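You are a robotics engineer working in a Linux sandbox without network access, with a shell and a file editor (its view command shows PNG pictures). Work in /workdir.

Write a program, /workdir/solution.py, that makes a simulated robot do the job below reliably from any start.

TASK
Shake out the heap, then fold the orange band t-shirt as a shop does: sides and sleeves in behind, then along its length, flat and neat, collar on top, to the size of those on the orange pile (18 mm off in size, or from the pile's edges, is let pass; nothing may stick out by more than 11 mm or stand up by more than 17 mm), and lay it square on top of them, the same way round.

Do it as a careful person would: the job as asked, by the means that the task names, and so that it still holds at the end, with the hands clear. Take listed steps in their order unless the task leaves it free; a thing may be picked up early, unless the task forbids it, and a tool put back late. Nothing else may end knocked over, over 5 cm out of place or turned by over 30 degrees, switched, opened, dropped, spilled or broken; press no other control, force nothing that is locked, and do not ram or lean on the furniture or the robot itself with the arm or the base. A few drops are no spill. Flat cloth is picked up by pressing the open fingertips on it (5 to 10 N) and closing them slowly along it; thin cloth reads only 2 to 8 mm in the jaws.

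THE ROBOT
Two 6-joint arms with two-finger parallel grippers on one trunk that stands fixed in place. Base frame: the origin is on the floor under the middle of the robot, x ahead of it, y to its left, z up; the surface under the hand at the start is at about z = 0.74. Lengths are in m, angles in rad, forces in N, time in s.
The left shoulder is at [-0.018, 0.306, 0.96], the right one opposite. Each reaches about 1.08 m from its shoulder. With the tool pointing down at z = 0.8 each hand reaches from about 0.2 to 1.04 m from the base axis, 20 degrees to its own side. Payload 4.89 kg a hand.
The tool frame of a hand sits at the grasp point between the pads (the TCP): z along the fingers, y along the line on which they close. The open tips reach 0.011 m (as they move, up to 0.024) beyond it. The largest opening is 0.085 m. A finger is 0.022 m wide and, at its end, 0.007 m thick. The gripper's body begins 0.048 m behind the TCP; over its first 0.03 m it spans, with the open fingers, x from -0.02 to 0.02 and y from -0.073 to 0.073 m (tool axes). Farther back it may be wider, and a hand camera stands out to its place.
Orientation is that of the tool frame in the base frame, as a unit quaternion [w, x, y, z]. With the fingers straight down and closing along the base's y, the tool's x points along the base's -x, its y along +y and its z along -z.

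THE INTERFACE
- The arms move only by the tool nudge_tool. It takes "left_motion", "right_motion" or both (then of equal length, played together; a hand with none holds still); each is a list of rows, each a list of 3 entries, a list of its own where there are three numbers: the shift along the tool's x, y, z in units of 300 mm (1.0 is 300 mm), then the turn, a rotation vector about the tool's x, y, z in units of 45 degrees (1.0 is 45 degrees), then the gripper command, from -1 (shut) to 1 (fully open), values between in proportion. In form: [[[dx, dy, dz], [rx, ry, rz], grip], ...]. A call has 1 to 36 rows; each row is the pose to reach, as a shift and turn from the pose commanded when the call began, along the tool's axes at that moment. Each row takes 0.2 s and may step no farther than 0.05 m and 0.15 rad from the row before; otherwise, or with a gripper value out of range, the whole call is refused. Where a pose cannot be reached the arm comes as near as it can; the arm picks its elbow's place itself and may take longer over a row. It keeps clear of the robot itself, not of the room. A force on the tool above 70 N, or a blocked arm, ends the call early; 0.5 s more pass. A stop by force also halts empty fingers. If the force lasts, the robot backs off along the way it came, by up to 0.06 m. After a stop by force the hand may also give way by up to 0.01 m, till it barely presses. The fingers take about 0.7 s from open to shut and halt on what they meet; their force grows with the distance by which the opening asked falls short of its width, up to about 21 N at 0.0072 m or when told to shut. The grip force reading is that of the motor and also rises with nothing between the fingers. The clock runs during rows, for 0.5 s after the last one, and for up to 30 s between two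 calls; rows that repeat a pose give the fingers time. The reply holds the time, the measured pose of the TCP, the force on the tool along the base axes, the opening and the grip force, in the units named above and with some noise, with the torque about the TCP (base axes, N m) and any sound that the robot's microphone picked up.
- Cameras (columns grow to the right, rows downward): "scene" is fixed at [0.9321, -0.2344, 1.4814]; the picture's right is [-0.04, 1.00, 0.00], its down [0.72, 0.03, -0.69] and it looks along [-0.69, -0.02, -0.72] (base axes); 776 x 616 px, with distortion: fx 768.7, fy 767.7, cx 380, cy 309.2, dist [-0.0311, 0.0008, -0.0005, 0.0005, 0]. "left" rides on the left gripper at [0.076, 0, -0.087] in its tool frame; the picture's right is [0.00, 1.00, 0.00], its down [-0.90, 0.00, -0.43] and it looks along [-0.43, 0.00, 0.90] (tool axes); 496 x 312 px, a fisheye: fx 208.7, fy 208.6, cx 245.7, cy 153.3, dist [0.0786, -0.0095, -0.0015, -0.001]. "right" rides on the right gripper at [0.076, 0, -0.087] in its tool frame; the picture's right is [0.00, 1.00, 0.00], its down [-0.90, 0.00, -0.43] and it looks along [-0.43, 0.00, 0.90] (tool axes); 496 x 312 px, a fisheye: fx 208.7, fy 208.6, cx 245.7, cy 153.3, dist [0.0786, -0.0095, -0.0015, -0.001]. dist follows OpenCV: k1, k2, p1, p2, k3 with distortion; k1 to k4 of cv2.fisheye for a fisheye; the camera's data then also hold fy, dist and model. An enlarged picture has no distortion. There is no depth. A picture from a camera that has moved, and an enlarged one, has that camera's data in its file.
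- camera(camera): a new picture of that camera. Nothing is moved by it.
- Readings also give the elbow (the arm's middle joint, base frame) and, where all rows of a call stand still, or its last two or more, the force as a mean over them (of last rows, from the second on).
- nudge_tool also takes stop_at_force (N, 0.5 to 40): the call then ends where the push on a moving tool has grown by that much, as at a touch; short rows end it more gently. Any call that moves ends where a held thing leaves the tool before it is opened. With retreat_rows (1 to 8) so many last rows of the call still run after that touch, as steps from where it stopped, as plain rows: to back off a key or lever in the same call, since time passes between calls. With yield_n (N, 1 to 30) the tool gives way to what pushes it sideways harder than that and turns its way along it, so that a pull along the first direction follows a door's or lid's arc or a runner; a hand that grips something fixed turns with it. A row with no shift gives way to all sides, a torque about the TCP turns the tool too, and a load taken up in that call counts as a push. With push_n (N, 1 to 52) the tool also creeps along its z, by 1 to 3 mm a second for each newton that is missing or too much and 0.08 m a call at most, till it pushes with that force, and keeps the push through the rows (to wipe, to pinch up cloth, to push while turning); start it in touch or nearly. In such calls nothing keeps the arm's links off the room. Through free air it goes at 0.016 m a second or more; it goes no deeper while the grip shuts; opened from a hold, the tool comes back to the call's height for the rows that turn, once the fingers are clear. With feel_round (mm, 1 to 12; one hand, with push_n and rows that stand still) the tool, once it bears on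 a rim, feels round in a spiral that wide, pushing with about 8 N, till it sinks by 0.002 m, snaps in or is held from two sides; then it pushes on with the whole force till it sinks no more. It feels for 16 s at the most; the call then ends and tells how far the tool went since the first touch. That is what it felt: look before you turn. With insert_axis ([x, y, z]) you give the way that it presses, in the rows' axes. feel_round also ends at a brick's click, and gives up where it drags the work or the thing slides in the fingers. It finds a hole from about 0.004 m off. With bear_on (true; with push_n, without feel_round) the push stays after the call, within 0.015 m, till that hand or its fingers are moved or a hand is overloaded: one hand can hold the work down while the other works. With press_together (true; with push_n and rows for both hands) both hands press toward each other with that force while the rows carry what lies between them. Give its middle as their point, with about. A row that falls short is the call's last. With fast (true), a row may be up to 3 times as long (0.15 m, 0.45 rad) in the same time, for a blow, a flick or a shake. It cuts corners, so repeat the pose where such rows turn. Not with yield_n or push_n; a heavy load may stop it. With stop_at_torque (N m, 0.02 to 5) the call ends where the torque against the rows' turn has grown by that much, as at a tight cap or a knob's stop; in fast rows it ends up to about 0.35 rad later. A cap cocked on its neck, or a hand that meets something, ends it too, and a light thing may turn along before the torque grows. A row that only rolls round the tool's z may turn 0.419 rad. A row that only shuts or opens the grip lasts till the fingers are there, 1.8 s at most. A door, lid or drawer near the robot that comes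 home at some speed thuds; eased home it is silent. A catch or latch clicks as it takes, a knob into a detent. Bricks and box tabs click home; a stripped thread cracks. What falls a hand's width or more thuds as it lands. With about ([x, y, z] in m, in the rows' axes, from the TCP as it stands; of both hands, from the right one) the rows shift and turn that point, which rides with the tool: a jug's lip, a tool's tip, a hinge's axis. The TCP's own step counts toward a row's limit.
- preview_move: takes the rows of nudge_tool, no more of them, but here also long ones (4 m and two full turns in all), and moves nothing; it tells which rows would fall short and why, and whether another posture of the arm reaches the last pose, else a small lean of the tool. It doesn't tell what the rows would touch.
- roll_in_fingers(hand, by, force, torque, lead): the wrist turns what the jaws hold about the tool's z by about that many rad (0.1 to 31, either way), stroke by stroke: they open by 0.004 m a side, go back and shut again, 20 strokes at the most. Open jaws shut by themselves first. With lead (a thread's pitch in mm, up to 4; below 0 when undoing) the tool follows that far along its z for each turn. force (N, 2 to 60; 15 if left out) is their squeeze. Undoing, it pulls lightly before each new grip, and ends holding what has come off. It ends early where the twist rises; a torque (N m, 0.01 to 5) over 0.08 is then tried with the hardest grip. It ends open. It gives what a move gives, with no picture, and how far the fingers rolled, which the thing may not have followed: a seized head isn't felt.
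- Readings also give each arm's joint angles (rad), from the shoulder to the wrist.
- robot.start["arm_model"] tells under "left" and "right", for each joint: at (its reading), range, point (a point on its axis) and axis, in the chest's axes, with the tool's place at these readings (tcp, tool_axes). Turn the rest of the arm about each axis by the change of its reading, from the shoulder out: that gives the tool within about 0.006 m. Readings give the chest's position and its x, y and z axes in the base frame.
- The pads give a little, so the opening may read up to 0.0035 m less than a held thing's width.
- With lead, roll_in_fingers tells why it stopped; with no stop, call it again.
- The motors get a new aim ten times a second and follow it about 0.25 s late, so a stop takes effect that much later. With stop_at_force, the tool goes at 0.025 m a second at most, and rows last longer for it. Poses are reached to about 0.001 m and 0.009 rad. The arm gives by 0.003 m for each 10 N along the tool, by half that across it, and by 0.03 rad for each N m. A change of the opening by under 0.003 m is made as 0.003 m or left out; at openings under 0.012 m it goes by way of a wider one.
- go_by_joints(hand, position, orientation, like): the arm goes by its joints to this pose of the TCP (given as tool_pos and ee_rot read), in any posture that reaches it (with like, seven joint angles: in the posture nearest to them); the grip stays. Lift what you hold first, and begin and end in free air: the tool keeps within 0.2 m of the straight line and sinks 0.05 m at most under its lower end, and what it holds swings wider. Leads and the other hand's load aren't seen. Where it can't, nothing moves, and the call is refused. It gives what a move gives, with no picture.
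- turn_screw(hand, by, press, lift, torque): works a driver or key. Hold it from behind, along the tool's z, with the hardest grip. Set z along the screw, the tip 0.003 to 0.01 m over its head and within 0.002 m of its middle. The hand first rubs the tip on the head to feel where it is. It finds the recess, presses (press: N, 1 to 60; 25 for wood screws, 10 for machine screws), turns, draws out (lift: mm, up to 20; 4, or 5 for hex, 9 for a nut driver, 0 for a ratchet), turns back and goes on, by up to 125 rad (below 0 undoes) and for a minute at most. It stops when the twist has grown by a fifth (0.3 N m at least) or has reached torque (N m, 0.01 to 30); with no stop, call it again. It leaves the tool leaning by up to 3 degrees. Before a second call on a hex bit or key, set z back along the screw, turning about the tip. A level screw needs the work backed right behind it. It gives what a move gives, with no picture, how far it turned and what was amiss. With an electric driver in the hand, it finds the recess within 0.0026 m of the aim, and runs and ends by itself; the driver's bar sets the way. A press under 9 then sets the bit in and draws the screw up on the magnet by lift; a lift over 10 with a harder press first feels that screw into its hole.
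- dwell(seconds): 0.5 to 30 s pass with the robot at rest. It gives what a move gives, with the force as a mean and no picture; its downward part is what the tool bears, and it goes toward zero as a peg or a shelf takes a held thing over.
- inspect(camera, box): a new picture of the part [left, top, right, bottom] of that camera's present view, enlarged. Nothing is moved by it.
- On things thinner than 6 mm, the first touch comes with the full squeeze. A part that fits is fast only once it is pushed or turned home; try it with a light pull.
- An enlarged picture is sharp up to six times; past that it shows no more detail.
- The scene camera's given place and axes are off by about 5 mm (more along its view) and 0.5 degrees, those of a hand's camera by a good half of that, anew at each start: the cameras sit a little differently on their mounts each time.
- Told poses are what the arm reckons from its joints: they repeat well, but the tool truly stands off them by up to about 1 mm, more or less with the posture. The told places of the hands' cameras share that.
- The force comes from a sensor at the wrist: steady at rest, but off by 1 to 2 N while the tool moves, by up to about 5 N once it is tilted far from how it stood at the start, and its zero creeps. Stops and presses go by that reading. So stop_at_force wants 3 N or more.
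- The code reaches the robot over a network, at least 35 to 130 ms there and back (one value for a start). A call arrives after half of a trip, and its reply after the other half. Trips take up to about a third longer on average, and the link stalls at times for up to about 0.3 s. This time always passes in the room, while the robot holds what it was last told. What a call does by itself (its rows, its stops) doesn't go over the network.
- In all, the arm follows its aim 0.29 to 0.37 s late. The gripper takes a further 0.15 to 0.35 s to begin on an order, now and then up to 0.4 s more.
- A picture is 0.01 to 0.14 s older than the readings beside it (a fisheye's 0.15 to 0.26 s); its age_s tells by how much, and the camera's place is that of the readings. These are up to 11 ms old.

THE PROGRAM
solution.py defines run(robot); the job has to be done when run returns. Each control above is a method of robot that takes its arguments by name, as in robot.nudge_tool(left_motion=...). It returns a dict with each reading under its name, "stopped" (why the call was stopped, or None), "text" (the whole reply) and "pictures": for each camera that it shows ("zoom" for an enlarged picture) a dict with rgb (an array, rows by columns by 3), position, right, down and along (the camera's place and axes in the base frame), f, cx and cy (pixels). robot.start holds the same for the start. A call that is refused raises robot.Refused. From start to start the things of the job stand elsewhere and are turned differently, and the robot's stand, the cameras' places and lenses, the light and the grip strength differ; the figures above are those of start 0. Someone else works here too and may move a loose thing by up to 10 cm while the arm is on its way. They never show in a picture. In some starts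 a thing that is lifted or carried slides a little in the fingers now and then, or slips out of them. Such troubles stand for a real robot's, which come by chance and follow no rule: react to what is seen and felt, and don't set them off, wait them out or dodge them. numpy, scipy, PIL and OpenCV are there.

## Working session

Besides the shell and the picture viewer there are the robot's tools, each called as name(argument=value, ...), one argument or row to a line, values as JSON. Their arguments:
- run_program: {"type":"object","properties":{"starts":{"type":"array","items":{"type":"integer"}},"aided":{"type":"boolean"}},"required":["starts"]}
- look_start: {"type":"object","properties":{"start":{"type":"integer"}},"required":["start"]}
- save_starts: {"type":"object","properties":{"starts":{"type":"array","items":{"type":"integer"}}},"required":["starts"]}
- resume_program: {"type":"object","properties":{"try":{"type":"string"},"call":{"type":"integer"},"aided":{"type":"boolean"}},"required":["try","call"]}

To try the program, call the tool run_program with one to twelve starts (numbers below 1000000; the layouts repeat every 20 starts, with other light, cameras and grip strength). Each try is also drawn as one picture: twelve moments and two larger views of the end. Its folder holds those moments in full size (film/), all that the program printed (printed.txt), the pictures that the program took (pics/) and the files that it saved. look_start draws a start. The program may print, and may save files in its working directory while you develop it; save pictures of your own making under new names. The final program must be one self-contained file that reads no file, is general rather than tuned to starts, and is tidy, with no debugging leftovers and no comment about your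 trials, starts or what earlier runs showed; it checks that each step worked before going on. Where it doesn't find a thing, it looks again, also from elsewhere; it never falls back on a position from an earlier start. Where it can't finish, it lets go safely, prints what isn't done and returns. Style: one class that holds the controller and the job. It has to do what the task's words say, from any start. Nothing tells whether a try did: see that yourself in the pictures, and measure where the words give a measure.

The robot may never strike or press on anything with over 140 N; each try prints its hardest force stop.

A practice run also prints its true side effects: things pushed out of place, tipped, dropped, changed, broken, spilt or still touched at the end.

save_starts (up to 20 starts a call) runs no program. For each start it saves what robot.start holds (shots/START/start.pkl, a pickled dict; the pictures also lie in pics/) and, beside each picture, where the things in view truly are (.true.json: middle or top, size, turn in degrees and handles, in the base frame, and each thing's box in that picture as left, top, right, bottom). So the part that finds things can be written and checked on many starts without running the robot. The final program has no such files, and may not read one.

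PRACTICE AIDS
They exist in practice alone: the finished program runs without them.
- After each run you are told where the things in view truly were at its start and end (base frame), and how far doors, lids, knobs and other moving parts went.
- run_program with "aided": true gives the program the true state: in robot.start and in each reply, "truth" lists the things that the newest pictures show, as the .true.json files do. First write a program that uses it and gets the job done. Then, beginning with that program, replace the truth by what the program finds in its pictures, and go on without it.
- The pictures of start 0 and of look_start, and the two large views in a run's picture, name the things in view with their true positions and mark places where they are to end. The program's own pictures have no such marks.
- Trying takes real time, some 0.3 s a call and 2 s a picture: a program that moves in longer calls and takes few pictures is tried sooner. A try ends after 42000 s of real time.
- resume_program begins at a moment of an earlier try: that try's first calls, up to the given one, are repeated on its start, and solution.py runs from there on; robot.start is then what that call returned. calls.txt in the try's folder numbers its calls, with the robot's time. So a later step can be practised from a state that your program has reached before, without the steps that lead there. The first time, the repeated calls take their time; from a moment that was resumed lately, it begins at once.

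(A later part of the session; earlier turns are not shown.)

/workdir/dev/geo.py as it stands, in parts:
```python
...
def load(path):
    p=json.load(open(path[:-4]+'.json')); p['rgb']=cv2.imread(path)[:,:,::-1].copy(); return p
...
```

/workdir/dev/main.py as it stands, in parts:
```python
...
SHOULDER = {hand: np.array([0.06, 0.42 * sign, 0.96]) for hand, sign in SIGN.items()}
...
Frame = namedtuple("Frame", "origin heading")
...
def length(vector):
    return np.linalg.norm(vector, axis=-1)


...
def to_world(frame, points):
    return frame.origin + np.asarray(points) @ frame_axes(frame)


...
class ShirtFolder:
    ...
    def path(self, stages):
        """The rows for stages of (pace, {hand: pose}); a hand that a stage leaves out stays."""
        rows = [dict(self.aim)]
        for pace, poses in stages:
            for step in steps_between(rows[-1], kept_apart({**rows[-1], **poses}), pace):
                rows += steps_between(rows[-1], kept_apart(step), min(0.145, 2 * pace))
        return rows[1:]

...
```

```bash
cd /workdir && grep -v 'insp\|prev' runs/016_start380/log.txt | sed 's/{"own.*//' | cut -c1-175 | sed -n 5,75p
```

```text
#5 [24] t=7.3 nudg hover<align_camera(5)  l [0.5,0.2,1.01] F[-0.1,0.4,-0.1] w0.0851 | r [0.423,-0.707,1.2] F[0.2,0.2,-0.2] w0.0851
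#6 [30] t=9.0 nudg hover<look_down(5)  l [0.5,0.2,1.01] F[0.4,0.2,0.0] w0.0851 | r [0.347,-0.707,1.2] F[0.1,0.4,-0.1] w0.0851
    pile [-2.  1.] -0.3 [0.204 0.23 ] shift [0. 0. 0.]
#8 [37] t=11.0 nudg hover<align_camera(5)  l [0.5,0.2,1.01] F[0.7,0.3,0.3] w0.0851 | r [0.422,-0.708,1.25] F[-0.1,0.1,0.2] w0.0851
#9 [43] t=13.0 nudg hover<look_for_shirt(5)  l [0.5,0.201,1.01] F[-0.4,0.4,0.1] w0.0851 | r [0.659,-0.26,1.281] F[-0.7,0.0,0.2] w0.0851
    == 0 start pic 11 0.0298 
#13 [106] t=15.7 nudg pinch<shake_by_tip(7)  l [0.5,0.2,1.01] F[-0.1,0.3,0.0] w0.0851 | r [0.53,-0.434,0.767] F[-0.6,0.3,2.6] w0.0449
#14 [296] t=17.9 nudg pinch<shake_by_tip(7)  l [0.499,0.201,1.01] F[0.0,0.3,0.1] w0.0851 | r [0.533,-0.418,0.769] F[-0.7,-2.7,10.9] w0.0044
#15 [384] t=19.4 nudg shake_and_draw_out<shake_by_tip(12) STOP l [0.5,0.2,1.01] F[0.1,0.5,-0.2] w0.0851 | r [0.568,-0.337,1.115] F[-0.2,0.1,-0.2] w0.0
    ! ['stopped in row 5 (right hand): the held thing left the tool; the commanded pose is now the measured one']
    SETBACK stopped in row 5 (right hand): the held thing left the tool; the commanded pose is now the measured one
#16 [433] t=22.0 nudg let_go<put_down(6)  l [0.5,0.2,1.01] F[0.2,0.3,-0.4] w0.0851 | r [0.567,-0.336,1.142] F[-0.5,0.1,-0.3] w0.0453
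#17 [436] t=23.2 nudg hover<look_for_shirt(2)  l [0.499,0.201,1.01] F[0.5,0.5,0.3] w0.0851 | r [0.659,-0.26,1.28] F[-0.2,-0.1,-0.1] w0.0851
    == 1 put_down pic 19 0.0314 
#21 [470] t=26.0 nudg pinch<shake_by_tip(7)  l [0.5,0.2,1.01] F[0.0,-0.3,0.0] w0.0851 | r [0.42,-0.259,0.766] F[-0.7,0.4,1.2] w0.0444
#22 [577] t=28.1 nudg pinch<shake_by_tip(7)  l [0.5,0.2,1.01] F[0.0,-0.1,0.2] w0.0851 | r [0.433,-0.269,0.768] F[-4.0,1.9,12.1] w0.0044
#23 [733] t=32.4 nudg shake_and_draw_out<shake_by_tip(12)  l [0.5,0.2,1.01] F[0.3,0.3,0.4] w0.0851 | r [0.601,-0.26,1.384] F[-0.3,0.3,-0.6] w0.0039
#24 [974] t=37.7 nudg shake_and_draw_out<shake_by_tip(18)  l [0.5,0.2,1.01] F[0.5,-0.1,-0.3] w0.0851 | r [0.83,-0.609,0.784] F[-0.3,0.3,-0.1] w0.0039
#25 [1062] t=41.1 nudg let_go<shake_and_draw_out(6)  l [0.5,0.2,1.01] F[0.9,0.8,-0.7] w0.0851 | r [0.831,-0.61,0.811] F[-0.3,0.3,0.7] w0.0449
#26 [1068] t=43.1 nudg hover<look_for_shirt(6)  l [0.5,0.2,1.01] F[0.2,0.6,-0.5] w0.0851 | r [0.66,-0.26,1.279] F[0.2,0.2,-0.3] w0.0851
    == 2 shake_by_tip pic 28 0.0602 
#30 [1109] t=46.0 nudg pinch<pinch_pair(7)  l [0.626,-0.226,0.765] F[-0.7,-0.3,1.9] w0.0449 | r [0.827,-0.614,0.766] F[-1.0,0.5,2.7] w0.0439
#31 [1229] t=48.1 nudg pinch<pinch_pair(7)  l [0.639,-0.238,0.768] F[-0.8,1.2,7.5] w0.0044 | r [0.826,-0.597,0.768] F[-0.4,-1.9,8.5] w0.0044
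#32 [1376] t=51.8 nudg hang<lay_by_tips(10)  l [0.524,-0.087,1.263] F[-0.5,-0.2,-0.3] w0.0039 | r [0.418,-0.472,1.264] F[-0.1,0.6,-0.5] w0.0039
#33 [1462] t=54.2 nudg hang<lay_by_tips(11) STOP l [0.533,-0.055,1.262] F[-0.8,-1.6,0.2] w0.0044 | r [0.41,-0.505,1.263] F[0.1,2.6,-0.1] w0.0044
    ! ["stopped in row 5 (right hand): the force on the tool changed by as much as was asked; the commanded pose now lies on the row's line, as far along as the tool got"]
#34 [1684] t=58.4 nudg lay_away<lay_by_tips(17)  l [0.875,-0.056,0.775] F[-1.1,-2.8,2.1] w0.0037 | r [0.761,-0.503,0.774] F[-0.3,2.5,1.0] w0.0044
#35 [1781] t=61.8 nudg let_go<lay_away(6)  l [0.875,-0.056,0.804] F[0.1,-0.4,-0.7] w0.0453 | r [0.761,-0.503,0.8] F[-1.0,0.5,0.4] w0.0453
#36 [1789] t=64.5 nudg hover<look_for_shirt(5)  l [0.497,0.2,1.01] F[-0.9,0.4,0.1] w0.0851 | r [0.661,-0.261,1.279] F[-0.5,0.7,0.3] w0.0849
    == 3 lay_by_tips pic 38 0.1135 
    hem [ 0.54  -0.322] 1 down [174.0, 156.0, 8.0]
#40 [1836] t=68.6 nudg pinch<pinch_pair(7)  l [0.537,-0.177,0.764] F[0.8,-0.2,1.1] w0.0439 | r [0.546,-0.482,0.765] F[-0.5,0.5,0.0] w0.0439
#41 [1922] t=70.8 nudg pinch<pinch_pair(7)  l [0.554,-0.176,0.766] F[-1.5,-0.2,6.7] w0.0037 | r [0.564,-0.482,0.766] F[-3.3,0.5,7.7] w0.0039
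#42 [2057] t=74.2 nudg hang<lay_by_hem(9)  l [0.541,-0.102,1.284] F[-0.2,-0.3,0.0] w0.0032 | r [0.737,-0.338,1.284] F[-0.5,0.3,-0.1] w0.0032
#43 [2115] t=76.1 nudg hang<lay_by_hem(6) STOP l [0.528,-0.087,1.284] F[0.4,0.0,-0.5] w0.0032 | r [0.75,-0.354,1.284] F[-0.3,0.6,0.3] w0.0016
    ! ["stopped in row 3 (left hand): the force on the tool changed by as much as was asked; the commanded pose now lies on the row's line, as far along as the tool got"]
#44 [2318] t=82.3 nudg lay_by_hem<regrip(27)  l [0.501,-0.04,0.771] F[0.8,-0.5,1.3] w0.0032 | r [0.84,-0.04,0.771] F[0.0,0.4,-0.1] w0.0
    SETBACK None
#45 [2414] t=86.2 nudg let_go<put_down(6)  l [0.501,-0.04,0.797] F[0.4,-0.1,0.0] w0.0453 | r [0.84,-0.039,0.798] F[-0.6,0.2,-0.1] w0.0449
#46 [2420] t=88.3 nudg hover<look_for_shirt(5)  l [0.5,0.2,1.01] F[0.4,-0.5,0.1] w0.0851 | r [0.66,-0.259,1.279] F[-0.2,0.6,-0.1] w0.0851
    == 4 put_down pic 48 0.0591 
#50 [2449] t=91.1 nudg pinch<shake_by_tip(7)  l [0.5,0.2,1.01] F[0.1,0.4,0.0] w0.0851 | r [0.434,-0.49,0.766] F[-0.4,1.0,1.6] w0.0437
#51 [2574] t=93.9 nudg pinch<shake_by_tip(7)  l [0.5,0.2,1.01] F[0.3,0.5,0.3] w0.0851 | r [0.444,-0.475,0.767] F[-0.7,0.5,8.5] w0.0032
#52 [2727] t=97.5 nudg shake_and_draw_out<shake_by_tip(12)  l [0.501,0.2,1.01] F[-0.4,0.6,0.2] w0.0851 | r [0.599,-0.259,1.384] F[0.1,0.6,-0.7] w0.0028
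#53 [2914] t=101.9 nudg shake_and_draw_out<shake_by_tip(18)  l [0.5,0.2,1.01] F[-0.2,0.6,0.5] w0.0851 | r [0.83,-0.611,0.784] F[-0.4,1.1,0.6] w0.0028
#54 [3012] t=104.5 nudg let_go<shake_and_draw_out(6)  l [0.5,0.2,1.01] F[0.3,0.1,-0.3] w0.0851 | r [0.83,-0.611,0.811] F[-0.5,-0.1,0.1] w0.0449
#55 [3020] t=106.5 nudg hover<look_for_shirt(6)  l [0.5,0.2,1.009] F[-0.3,0.3,0.2] w0.0851 | r [0.66,-0.258,1.279] F[-0.2,0.0,-0.6] w0.0851
    == 5 shake_by_tip pic 57 0.0702 
#59 [3071] t=109.3 nudg pinch<pinch_pair(7)  l [0.715,-0.178,0.768] F[-0.7,-1.1,7.5] w0.0453 | r [0.841,-0.625,0.764] F[-0.6,0.0,1.0] w0.0437
#60 [3233] t=111.5 nudg pinch<pinch_pair(7)  l [0.724,-0.192,0.77] F[-1.2,1.8,9.0] w0.0037 | r [0.837,-0.609,0.766] F[-0.1,-0.4,5.7] w0.0048
#61 [3408] t=114.8 nudg hang<lay_by_tips(12)  l [0.525,-0.074,1.263] F[-0.6,0.3,-1.3] w0.0028 | r [0.416,-0.486,1.263] F[-0.3,0.4,-0.8] w0.0039
#62 [3484] t=116.8 nudg hang<lay_by_tips(9) STOP l [0.531,-0.053,1.264] F[0.1,-1.2,-0.4] w0.0032 | r [0.409,-0.507,1.264] F[0.2,2.1,-0.2] w0.0032
    ! ["stopped in row 4 (left hand): the force on the tool changed by as much as was asked; the commanded pose now lies on the row's line, as far along as the tool got"]
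#63 [3711] t=121.1 nudg lay_away<lay_by_tips(17)  l [0.875,-0.055,0.773] F[-1.2,-2.2,2.5] w0.0032 | r [0.76,-0.508,0.772] F[-1.2,1.6,4.0] w0.0032
#64 [3870] t=124.1 nudg let_go<lay_away(6)  l [0.876,-0.056,0.8] F[0.4,-0.1,0.6] w0.0455 | r [0.759,-0.509,0.799] F[-0.2,0.3,-0.2] w0.0449
#65 [3924] t=126.0 nudg hover<look_for_shirt(5)  l [0.499,0.201,1.01] F[-0.3,0.9,0.3] w0.0851 | r [0.661,-0.26,1.28] F[-0.8,0.6,0.2] w0.0849
    == 6 lay_by_tips pic 67 0.0825 
#69 [3968] t=128.8 nudg pinch<pinch_pair(7)  l [0.782,-0.074,0.764] F[1.0,-0.5,3.0] w0.0449 | r [0.763,-0.52,0.765] F[-0.6,0.2,2.6] w0.0439
#70 [4162] t=131.6 nudg pinch<pinch_pair(7)  l [0.795,-0.086,0.767] F[-0.1,0.3,5.8] w0.0023 | r [0.762,-0.501,0.767] F[-0.4,-1.5,6.3] w0.0053
#71 [4338] t=134.8 nudg hang<lay_by_tips(8)  l [0.525,-0.082,1.262] F[-0.7,0.7,0.0] w0.0023 | r [0.418,-0.479,1.263] F[-0.4,0.8,-0.4] w0.0044
#72 [4463] t=137.4 nudg hang<lay_by_tips(10) STOP l [0.535,-0.047,1.263] F[0.3,-0.6,-0.1] w0.0023 | r [0.408,-0.513,1.263] F[-0.1,1.5,-0.4] w0.0048
    ! ["stopped in row 5 (left hand): the force on the tool changed by as much as was asked; the commanded pose now lies on the row's line, as far along as the tool got"]
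#73 [4740] t=142.4 nudg lay_away<lay_by_tips(17)  l [0.879,-0.048,0.774] F[-0.6,-0.8,1.0] w0.0023 | r [0.758,-0.51,0.772] F[-0.4,0.8,0.4] w0.0044
#74 [4868] t=145.0 nudg let_go<lay_away(6)  l [0.879,-0.047,0.804] F[-0.2,-0.4,1.1] w0.0453 | r [0.758,-0.51,0.799] F[0.0,0.4,-0.4] w0.0444
#75 [4893] t=147.7 nudg hover<look_for_shirt(5)  l [0.5,0.201,1.011] F[0.0,0.5,0.1] w0.0849 | r [0.66,-0.259,1.28] F[-0.2,0.4,0.3] w0.0851
    == 7 lay_by_tips pic 77 0.0674 
    TIME UP
```

```bash
cd /workdir && cat dev/tile.py; python3 dev/tile.py 6 260 $(ls -v runs/016_start380/v_[0-9]*.png) $(ls -v runs/016_start386/v_[0-9]*.png); grep -h '==\|hem ' runs/016_start386/log.txt | cut -c1-70
```

```text
import sys,cv2,numpy as np,os
# tile.py cols size files...
cols,size=int(sys.argv[1]),int(sys.argv[2]); ims=[]
for f in sys.argv[3:]:
    im=cv2.imread(f); k=size/max(im.shape[:2]); im=cv2.resize(im,None,fx=k,fy=k,interpolation=cv2.INTER_AREA); o=np.zeros((size,size,3),np.uint8); o[:im.shape[0],:im.shape[1]]=im[:size,:size]
    cv2.putText(o,f.split('start')[-1].replace('/pics/',':')[:-4],(3,14),0,0.45,(0,255,255),1); ims.append(o)
ims+=[ims[0]*0]*(-len(ims)%cols)
cv2.imwrite('/workdir/dev/o.png',np.vstack([np.hstack(ims[i:i+cols]) for i in range(0,len(ims),cols)]))
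    == 0 start pic 11 0.0307 {"own_corners": [[0.582,-0.354,0.742],[0.
    == 1 shake_by_tip pic 21 0.027 {"own_corners": [[0.593,-0.322,0.74
    == 2 shake_by_tip pic 30 0.0473 {"own_corners": [[0.675,-0.29,0.75
    == 3 shake_by_tip pic 39 0.0602 {"own_corners": [[0.843,-0.635,0.7
    == 4 lay_by_tips pic 49 0.124 {"own_corners": [[0.758,-0.551,0.747
    == 5 lay_by_tips pic 59 0.1342 {"own_corners": [[0.439,-0.405,0.74
    hem [ 0.482 -0.234] 348 down [131.0, 109.0, 12.0]
    == 6 lay_by_hem pic 69 0.1735 {"own_corners": [[0.837,-0.015,0.75]
    hem [ 0.66  -0.015] 271 UP [14.0, 63.0, 14.0]
    == 7 lay_by_hem pic 79 0.175 {"own_corners": [[0.48,-0.03,0.743],[
    hem [ 0.66 -0.02] 272 down [14.0, 44.0, 21.0]
    == 8 fold_side pic 86 0.1317 {"own_corners": [[0.483,-0.028,0.744]
    == 9 fold_side pic 93 0.0938 {"own_corners": [[0.64,-0.022,0.752],
    == 10 crease_sides pic 99 0.0953 {"own_corners": [[0.64,-0.023,0.7
    == 11 fold_length pic 115 0.0489 {"own_corners": [[0.641,-0.397,0.
```

View /workdir/dev/o.png

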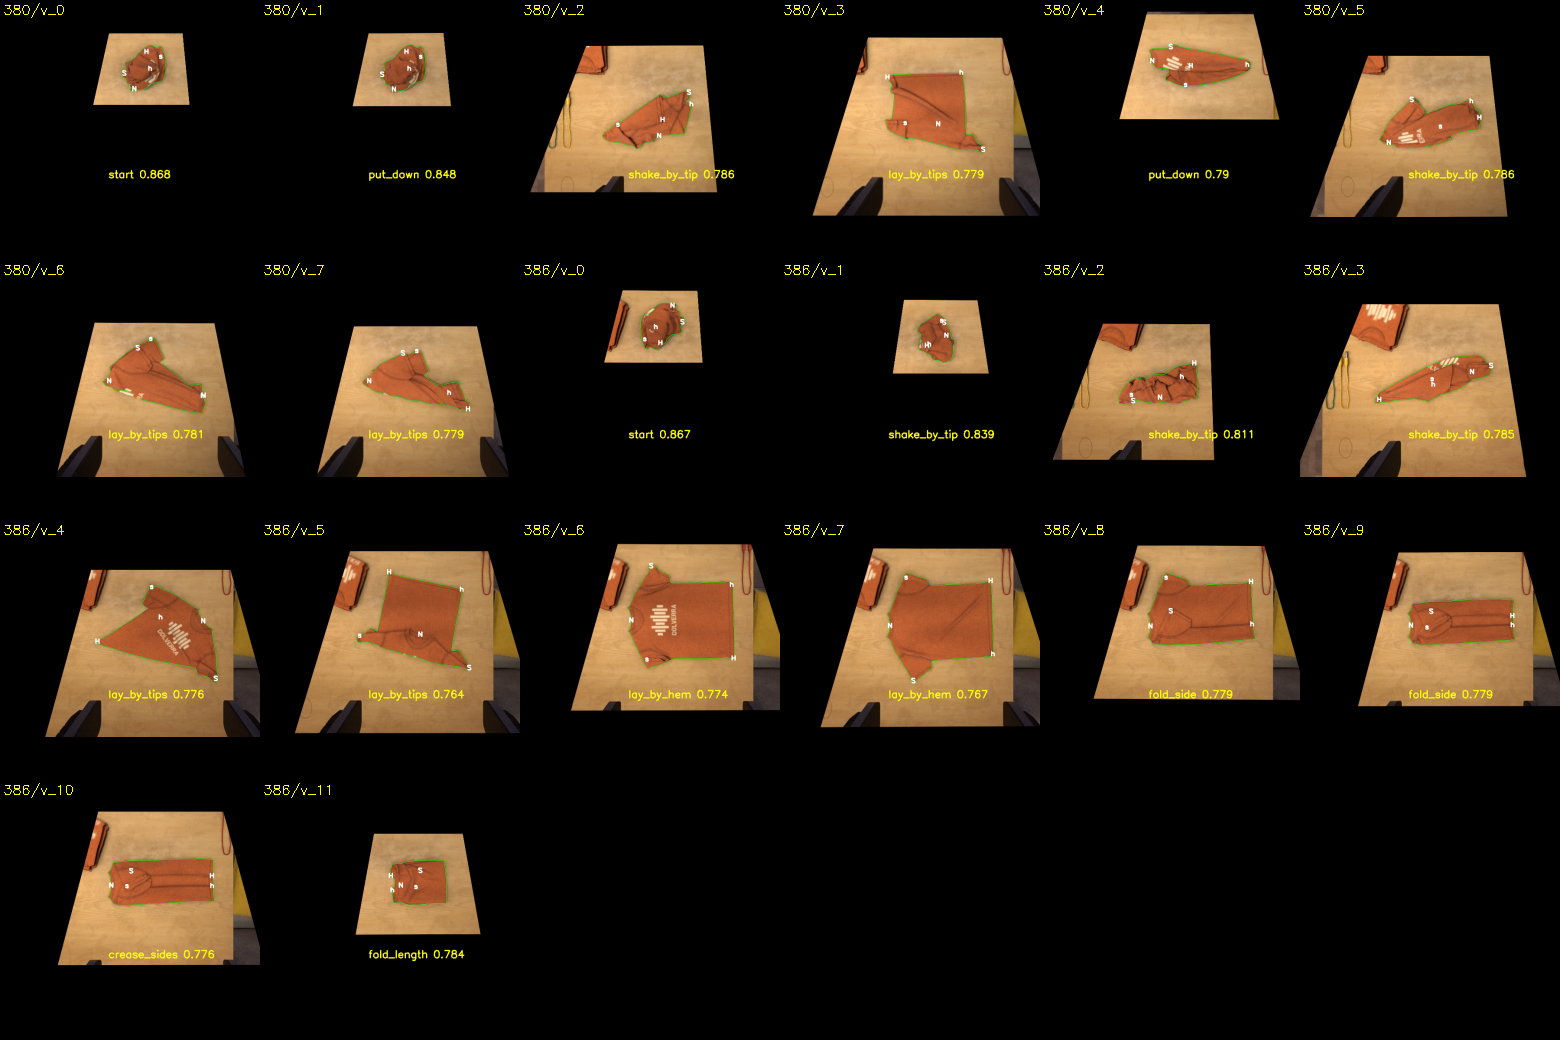

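```bash
cd /workdir && f=""; for k in 397 383 388 381 387 389; do f="$f $(ls -v runs/016_start$k/v_[0-9]*.png | tail -4)"; done; python3 dev/tile.py 8 200 $f; grep -v 'insp\|prev' runs/016_start397/log.txt | sed 's/{"own.*//' | cut -c1-175 | tail -42 | grep -v 'stopped in'
```

```text
#117 [7225] t=227.9 nudg slide<smooth(10)  l [0.5,0.2,1.01] F[-0.1,0.2,0.2] w0.0848 | r [0.476,-0.66,0.802] F[0.1,1.6,1.6] w0.0857
#118 [7274] t=229.0 nudg slide<smooth(2)  l [0.5,0.2,1.01] F[-0.7,0.2,0.0] w0.0848 | r [0.475,-0.661,0.851] F[-0.4,0.4,-0.5] w0.0848
#119 [7278] t=230.5 nudg hover<look_down(4)  l [0.5,0.2,1.01] F[-0.3,-0.5,0.6] w0.0848 | r [0.515,-0.643,1.199] F[0.1,0.3,-0.6] w0.0848
    slid [[-103,-102,20],[-86,103,12],[111,82,10],[91,-103,27]] top 51 HhN [[75,94,8],[-29,101,3],[4,115,2]] pile [0.436, -0.643, 0.771] -108.0
    over slid [15.0, -4.0, -4.0, 5.0]
#121 [7308] t=232.6 nudg pinch<take_off_pile(6)  l [0.5,0.2,1.01] F[-0.2,-0.5,0.4] w0.0848 | r [0.469,-0.642,0.814] F[-0.2,0.0,1.9] w0.0496
#122 [7445] t=234.7 nudg pinch<take_off_pile(7)  l [0.5,0.2,1.01] F[-0.4,-0.7,0.3] w0.0848 | r [0.465,-0.662,0.814] F[0.2,2.7,4.4] w0.0053
#123 [7601] t=238.4 nudg shake_and_draw_out<take_off_pile(12)  l [0.5,0.2,1.01] F[-1.0,0.1,0.8] w0.0848 | r [0.6,-0.26,1.384] F[-0.3,-0.7,-0.2] w0.0053
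#124 [7905] t=243.6 nudg shake_and_draw_out<take_off_pile(18)  l [0.5,0.201,1.01] F[-0.3,-0.5,0.8] w0.0848 | r [0.829,-0.61,0.782] F[-0.3,0.1,0.5] w0.0053
#125 [8058] t=246.3 nudg let_go<shake_and_draw_out(6)  l [0.5,0.201,1.009] F[-0.2,-0.3,0.4] w0.0848 | r [0.829,-0.61,0.81] F[-0.1,-0.3,0.1] w0.0451
#126 [8075] t=249.2 nudg hover<look_for_shirt(6)  l [0.5,0.201,1.01] F[-0.2,0.0,0.8] w0.0848 | r [0.661,-0.26,1.279] F[-0.2,0.0,0.2] w0.0853
    == 9 take_off pic 128 0.0507 
#130 [8116] t=252.0 nudg pinch<pinch_pair(8)  l [0.662,-0.249,0.764] F[-0.7,-2.1,2.1] w0.0443 | r [0.929,-0.603,0.766] F[-0.4,-0.8,1.7] w0.0447
#131 [8239] t=254.1 nudg pinch<pinch_pair(7)  l [0.667,-0.265,0.767] F[-0.4,0.8,6.2] w0.0036 | r [0.913,-0.597,0.768] F[1.8,-0.7,6.7] w0.0032
#132 [8405] t=257.9 nudg hang<lay_by_tips(11)  l [0.524,-0.084,1.262] F[-0.3,-0.5,-0.3] w0.0032 | r [0.418,-0.475,1.263] F[-0.1,-0.1,-0.3] w0.0027
#133 [8501] t=260.9 nudg hang<lay_by_tips(10) STOP l [0.536,-0.038,1.263] F[-0.3,-2.1,-0.7] w0.0032 | r [0.405,-0.522,1.263] F[0.1,1.4,-1.0] w0.0027
#134 [8656] t=265.1 nudg lay_away<lay_by_tips(17)  l [0.881,-0.039,0.774] F[-0.8,-2.2,0.6] w0.0032 | r [0.754,-0.521,0.771] F[0.6,2.2,0.4] w0.0027
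#135 [8769] t=268.5 nudg let_go<lay_away(6)  l [0.882,-0.039,0.801] F[0.2,0.3,0.1] w0.0447 | r [0.754,-0.52,0.799] F[0.5,0.0,-0.5] w0.0447
#136 [8780] t=271.2 nudg hover<look_for_shirt(5)  l [0.501,0.2,1.01] F[-0.3,0.0,0.1] w0.0853 | r [0.66,-0.261,1.28] F[0.2,-0.4,-0.2] w0.0853
    == 10 lay_by_tips pic 138 0.1399 
#140 [8876] t=275.0 nudg pinch<pinch_pair(7)  l [0.595,-0.044,0.764] F[-0.6,0.1,0.4] w0.0441 | r [0.884,-0.042,0.765] F[-0.1,0.1,0.8] w0.0443
#141 [9085] t=277.1 nudg pinch<pinch_pair(7)  l [0.596,-0.062,0.766] F[0.5,0.9,4.2] w0.0027 | r [0.883,-0.058,0.766] F[-0.1,1.8,4.6] w0.0023
#142 [9235] t=280.1 nudg hang<lay_by_hem(9)  l [0.545,-0.109,1.285] F[0.2,0.3,0.1] w0.0023 | r [0.732,-0.331,1.284] F[-0.4,0.3,-0.6] w0.0021
#143 [9311] t=282.2 nudg hang<lay_by_hem(7) STOP l [0.529,-0.088,1.284] F[1.5,-2.0,-0.6] w0.0023 | r [0.75,-0.352,1.283] F[-2.2,1.5,-0.4] w0.0021
#144 [9644] t=288.4 nudg lay_by_hem<regrip(27)  l [0.501,-0.036,0.771] F[1.9,-0.2,0.9] w0.0023 | r [0.84,-0.042,0.77] F[-1.7,-0.3,-0.1] w0.0021
#145 [9751] t=290.9 nudg let_go<lay_by_hem(6)  l [0.501,-0.006,0.799] F[1.1,0.2,0.3] w0.0447 | r [0.84,-0.011,0.798] F[-0.7,-0.7,-0.2] w0.0447
#146 [9804] t=292.9 nudg hover<look_for_shirt(6)  l [0.5,0.2,1.011] F[0.0,-0.1,0.0] w0.0853 | r [0.659,-0.26,1.28] F[-0.2,-0.3,0.1] w0.0848
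    == 11 lay_by_hem pic 148 0.1671 
    hem [0.669 0.014] 270 UP [17.0, 74.0, 23.0]
#150 [9826] t=296.0 nudg pinch<pinch_pair(9)  l [0.825,0.022,0.764] F[-0.1,-0.1,0.6] w0.0443 | r [0.523,0.028,0.766] F[-0.7,0.1,0.8] w0.0441
#151 [9934] t=298.1 nudg pinch<pinch_pair(7)  l [0.826,0.004,0.766] F[-0.5,0.9,4.2] w0.0021 | r [0.522,0.011,0.766] F[-0.5,1.7,4.9] w0.0044
#152 [10121] t=301.7 nudg hang<lay_by_hem(13)  l [0.541,-0.103,1.284] F[-0.2,-0.3,-0.1] w0.0021 | r [0.737,-0.336,1.283] F[-0.3,0.0,-0.7] w0.004
#153 [10210] t=303.8 nudg hang<lay_by_hem(6) STOP l [0.526,-0.083,1.284] F[1.0,-2.0,0.0] w0.0021 | r [0.753,-0.357,1.284] F[-1.4,1.8,-0.6] w0.004
#154 [10427] t=309.9 nudg lay_by_hem<regrip(27)  l [0.492,-0.036,0.771] F[1.7,-0.5,0.8] w0.0017 | r [0.846,-0.038,0.772] F[-2.2,-0.1,0.2] w0.004
#155 [10474] t=312.7 nudg let_go<lay_by_hem(6)  l [0.492,-0.006,0.798] F[0.0,-0.4,0.0] w0.0447 | r [0.847,-0.008,0.798] F[-0.2,-0.4,-0.4] w0.0456
#156 [10480] t=315.7 nudg hover<look_for_shirt(10)  l [0.5,0.201,1.011] F[0.2,0.3,-0.2] w0.0853 | r [0.661,-0.259,1.28] F[0.1,-0.1,-0.1] w0.0848
    == 12 lay_by_hem pic 158 0.1649 
    hem [ 0.652 -0.019] 271 down [17.0, 81.0, 20.0]
    TIME UP
```

View /workdir/dev/o.png

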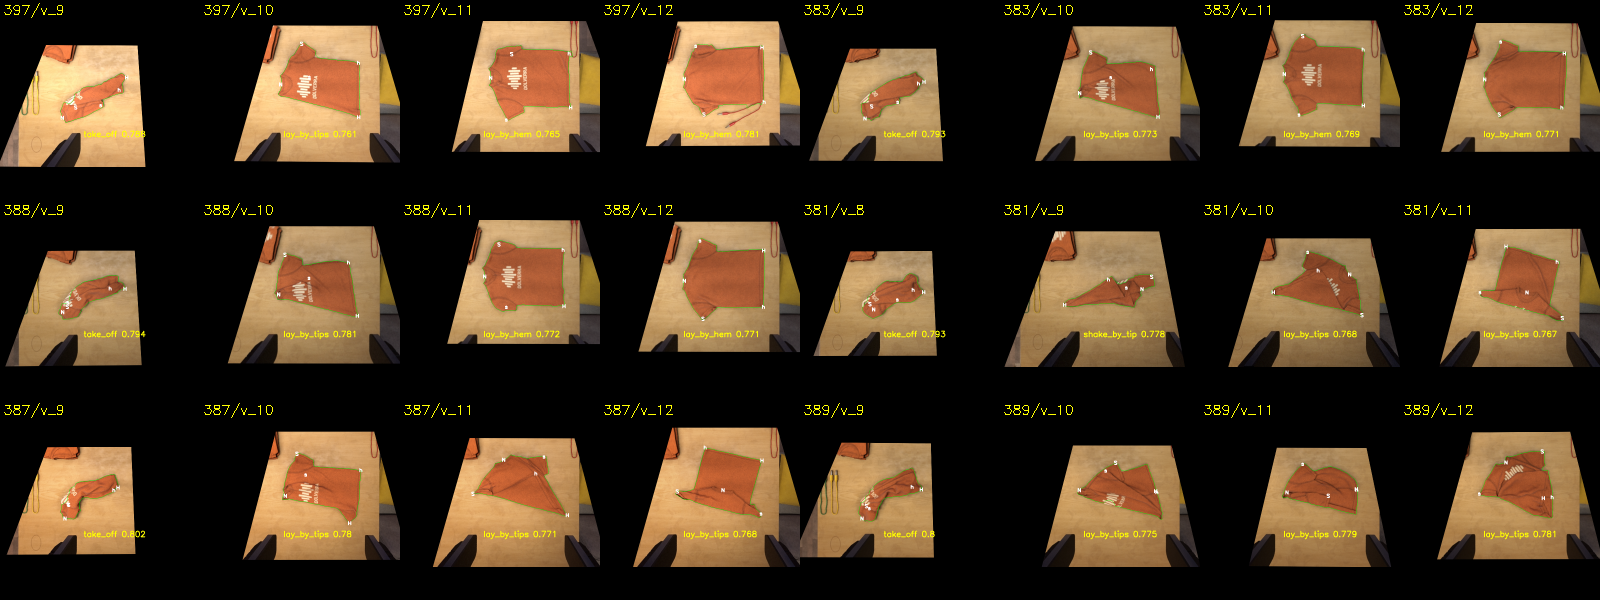

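```bash
cd /workdir
cat > dev/t23.py <<'EOF'
import sys,glob,json,numpy as np; sys.path.insert(0,'/workdir/dev')
from main import *
P=[]
for i in range(20):
    for f in glob.glob(f'/workdir/shots/{i}/pics/*true.json'):
        for t in json.load(open(f))['things']:
            if 'folded' in t['name'] and t['centre'][2]>0.76: p=t
    P.append(Frame(np.array(p['centre'][:2]),p['yaw']+90))
def need(F,inset=.03,run=-.005,R=1.098,W=.2,drop=.212):
    for s in range(0,45):
        r=np.radians(s); h=drop*np.cos(r)+W/2*np.sin(r); a=W/2-inset
        # left hand: foot on the peel line, then straight up
        way=np.array([np.sin(r),np.cos(r)]); L=np.array([a,-.092]); d=h-a*np.sin(r)
        p=to_world(F,L+(d*(1-0*np.cos(np.radians(80)))+run-a*np.sin(r)*np.cos(np.radians(80))*-1)*way); z=.784+d+.03-.96
        if np.hypot(length(p-SHOULDER['left'][:2]),z)<R: return s
for i,F in enumerate(P): print(i,np.round(F.origin,3),round(F.heading),round(length(to_world(F,(.07,-.092))-SHOULDER['left'][:2]),3),round(length(to_world(F,(.07,.115))-SHOULDER['left'][:2]),3),need(F),need(F,run=-.02),need(F,.022,-.02),need(F,.022,-.02,1.103))
EOF
python3 dev/t23.py; python3 - <<'EOF'
import sys,pickle,numpy as np
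sys.path.insert(0,'/workdir/dev')
s=pickle.load(open('/workdir/shots/0/start.pkl','rb'))
print(s['arm_model']['left'])
EOF
cat dev/kin.py | head -50
```

```text
0 [ 0.42  -0.708] 0 1.091 1.16 19 18 16 15
1 [ 0.45  -0.665] 7 1.067 1.117 7 6 3 2
2 [ 0.438 -0.624] 0 1.015 1.092 0 0 0 0
3 [ 0.45  -0.651] 17 1.069 1.082 0 0 0 0
4 [ 0.48  -0.649] 11 1.066 1.108 4 3 0 0
5 [ 0.482 -0.614] -12 1.008 1.132 13 11 8 7
6 [ 0.476 -0.624] -20 1.011 1.156 22 20 18 16
7 [ 0.44  -0.639] 4 1.035 1.097 1 0 0 0
8 [ 0.446 -0.633] -16 1.011 1.141 16 14 12 10
9 [ 0.429 -0.683] -6 1.063 1.155 18 17 15 14
10 [ 0.463 -0.645] -5 1.037 1.134 13 11 9 7
11 [ 0.449 -0.678] 0 1.07 1.145 15 14 12 10
12 [ 0.434 -0.639] -14 1.015 1.136 15 12 10 8
13 [ 0.487 -0.629] 22 1.066 1.069 0 0 0 0
14 [ 0.459 -0.664] -7 1.052 1.153 18 17 15 13
15 [ 0.488 -0.634] 15 1.06 1.089 0 0 0 0
16 [ 0.456 -0.632] -5 1.023 1.119 8 6 4 2
17 [ 0.439 -0.64 ] -16 1.016 1.144 17 15 13 11
18 [ 0.498 -0.625] 19 1.061 1.077 0 0 0 0
19 [ 0.48  -0.634] 19 1.064 1.077 0 0 0 0
{'at': [0.60214, 0.24312, 0.0, 1.36624, 1.60762, 1.57045, 0.60336], 'range': [[-2.96706, 2.96706], [-1.65806, 1.95477], [0.0, 0.0], [0.03491, 2.86234], [-1.15192, 4.76475], [-2.96706, 2.96706], [-3.05433, 3.05433]], 'point': [[0.06, 0.42, 0.0], [-0.0182, 0.3063, 0.0], [-0.0182, 0.3063, 0.0], [0.1404, 0.3563, 0.4125], [0.4632, 0.1344, 0.3974], [0.3913, 0.0298, 0.3974], [0.4735, -0.0268, 0.2972]], 'axis': [[0.0, 0.0, -1.0], [0.5664, 0.8242, 0.0], [0.0, 0.0, 0.0], [0.5664, 0.8242, 0.0], [-0.5664, -0.8242, 0.0], [0.8242, -0.5664, -0.0017], [0.0016, -0.0007, 1.0]], 'slides': [False, False, False, False, False, False, False], 'tcp': [0.4733, -0.0267, 0.1552], 'tool_axes': [[-1.0, -0.0012, 0.0016], [-0.0012, 1.0, 0.0007], [-0.0016, 0.0007, -1.0]]}
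import numpy as np
from scipy.spatial.transform import Rotation as Rot
SIDE={'left':1,'right':-1}
RANGE=np.array([[-2.967,2.967],[-1.658,1.955],[0.035,2.862],[-1.152,4.765],[-2.967,2.967],[-3.054,3.054]])
def ik(h,p,R):
    """joint angles (6) and link points; None when out of reach"""
    s=SIDE[h]; base=np.array([0.06,0.42*s,0.96]); z=R[:,2]; w=np.asarray(p)-0.242*z-base
    r=np.hypot(w[0],w[1])
    if r<0.14: return None
    az=np.arctan2(w[1],w[0])+s*np.arcsin(0.134/r)
    d=np.array([np.cos(az),np.sin(az),0]); n=np.array([-d[1],d[0],0])
    a=np.cross(z,n); 
    if np.linalg.norm(a)<1e-6: return None
    a/=np.linalg.norm(a)
    v=w-0.1*a; u,hh=v@d,v[2]; L=np.hypot(u,hh)
    c=(L*L-0.425**2-0.392**2)/(2*0.425*0.392)
    if abs(c)>1: return None
    q3=np.arccos(c); q2=np.arctan2(u,hh)-np.arctan2(0.392*np.sin(q3),0.425+0.392*np.cos(q3))
    q4=(q2+q3+np.pi/2-np.arctan2(a@d,a[2]))
    q4=(q4+1.3)%(2*np.pi)-1.3
    q5=np.arccos(np.clip(-s*(z@n),-1,1))
    q6=-s*np.arctan2(R[:,1]@a,-R[:,0]@a)
    el=base+0.425*(np.sin(q2)*d+np.cos(q2)*np.array([0,0,1]))
    pts=dict(base=base,sh=base-s*0.138*n,el1=el-s*0.138*n,el2=el-s*0.007*n,w1=base+u*d+[0,0,hh]-s*0.007*n,w2=base+v,w3=base+w,tcp=np.asarray(p))
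    return np.array([-s*az,q2,q3,q4,q5,q6]),pts
def segdist(a,b,c,d):
    t=np.linspace(0,1,9)[:,None]; P=a+t*(b-a); e=d-c
    u=np.clip((P-c)@e/(e@e+1e-12),0,1)[:,None]
    return np.linalg.norm(P-(c+u*e),axis=1).min()
def caps(h,p,R):
    r=ik(h,p,R)
    if r is None: return None
    k=r[1]; z=R[:,2]; p=np.asarray(p)
    return [(k['base']-[0,0,0.16],k['base'],0.065),(k['base'],k['sh'],0.062),(k['sh'],k['el1'],0.058),(k['el1'],k['el2'],0.06),(k['el2'],k['w1'],0.045),(k['w1'],k['w2'],0.045),(k['w2'],k['w3'],0.045),(k['w3']-0.03*z,p-0.07*z,0.048),
            (p-0.07*z-0.04*R[:,1],p-0.07*z+0.04*R[:,1],0.025),(p-0.1*z,p-0.1*z+0.08*R[:,0],0.022)]
def clearance(pl,Rl,pr,Rr):
    A,B=caps('left',pl,Rl),caps('right',pr,Rr)
    if A is None or B is None: return -1
    return min(segdist(a,b,c,d)-r-q for a,b,r in A[4:] for c,d,q in B)if True else 0
```

```bash
cd /workdir && python3 dev/crop.py 016 fold_length 4 0.14 0.15 0.015 0.0008; python3 dev/t20.py 016 | cut -c1-200
```

```text
381 strip h -1.7 L482 far 93 100 104 105 103 near 97 98 103 101 107 HhN [-16, 25, 20] | packet h -2.5 [205, 237] fold [3, 0, 1] HhN u[-36, 28, 23] v[238, 238, 225] Nmove [13, -139]
382 strip h -2.2 L486 far 92 94 96 98 99 near 87 93 94 96 100 HhN [-12, 7, 13] | packet h -2.6 [195, 245] fold [1, 0, 1] HhN u[-32, 35, 14] v[246, 237, 218] Nmove [5, -139]
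383 strip h -0.2 L488 far 95 99 101 102 102 near 91 97 97 98 102 HhN [-16, 16, 13] | packet h -0.8 [201, 249] fold [3, 0, 1] HhN u[-27, 11, 14] v[247, 246, 217] Nmove [0, -137]
386 strip h  2.7 L488 far 102 100 102 102 105 near 96 101 102 103 104 HhN [-18, 30, 4] | packet h  3.0 [202, 253] fold [4, 0, 3] HhN u[-39, 26, 6] v[257, 254, 215] Nmove [6, -135]
387 strip h  1.2 L488 far 92 96 98 100 104 near 88 96 101 99 102 HhN [0, 27, 10] | packet h  0.2 [202, 240] fold [0, 0, 0] HhN u[-19, 32, 10] v[236, 237, 218] Nmove [4, -139]
388 strip h  1.4 L489 far 94 96 97 99 99 near 92 94 95 96 99 HhN [-23, 13, 12] | packet h  3.3 [198, 246] fold [2, 0, 2] HhN u[-40, 4, 17] v[250, 242, 215] Nmove [22, -146]
389 strip h  1.1 L484 far 90 95 98 100 103 near 92 96 100 100 104 HhN [-1, 25, 9] | packet h  3.0 [201, 244] fold [3, 0, 4] HhN u[-27, 27, 8] v[248, 242, 217] Nmove [7, -139]
391 strip h -0.9 L485 far 99 100 102 106 113 near 95 102 108 106 113 HhN [-16, 22, 13] | packet h  2.4 [216, 250] fold [5, 0, 1] HhN u[-45, 17, 12] v[252, 248, 210] Nmove [16, -138]
392 strip h  2.7 L499 far 93 98 101 102 105 near 95 98 102 102 106 HhN [-15, 21, -6] | packet h  4.0 [211, 264] fold [3, 0, 3] HhN u[-27, 19, -6] v[270, 249, 205] Nmove [4, -140]
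393 strip h  5.6 L493 far 100 103 106 110 112 near 95 101 107 107 111 HhN [-16, 25, 3] | packet h  7.1 [217, 257] fold [9, 0, 0] HhN u[-46, 40, 6] v[259, 246, 213] Nmove [14, -139]
397 strip h  4.1 L487 far 97 97 101 105 103 near 88 97 101 101 104 HhN [-9, 21, 10] | packet h  5.7 [205, 243] fold [1, 0, 2] HhN u[-39, 23, 8] v[247, 245, 216] Nmove [4, -139]
```

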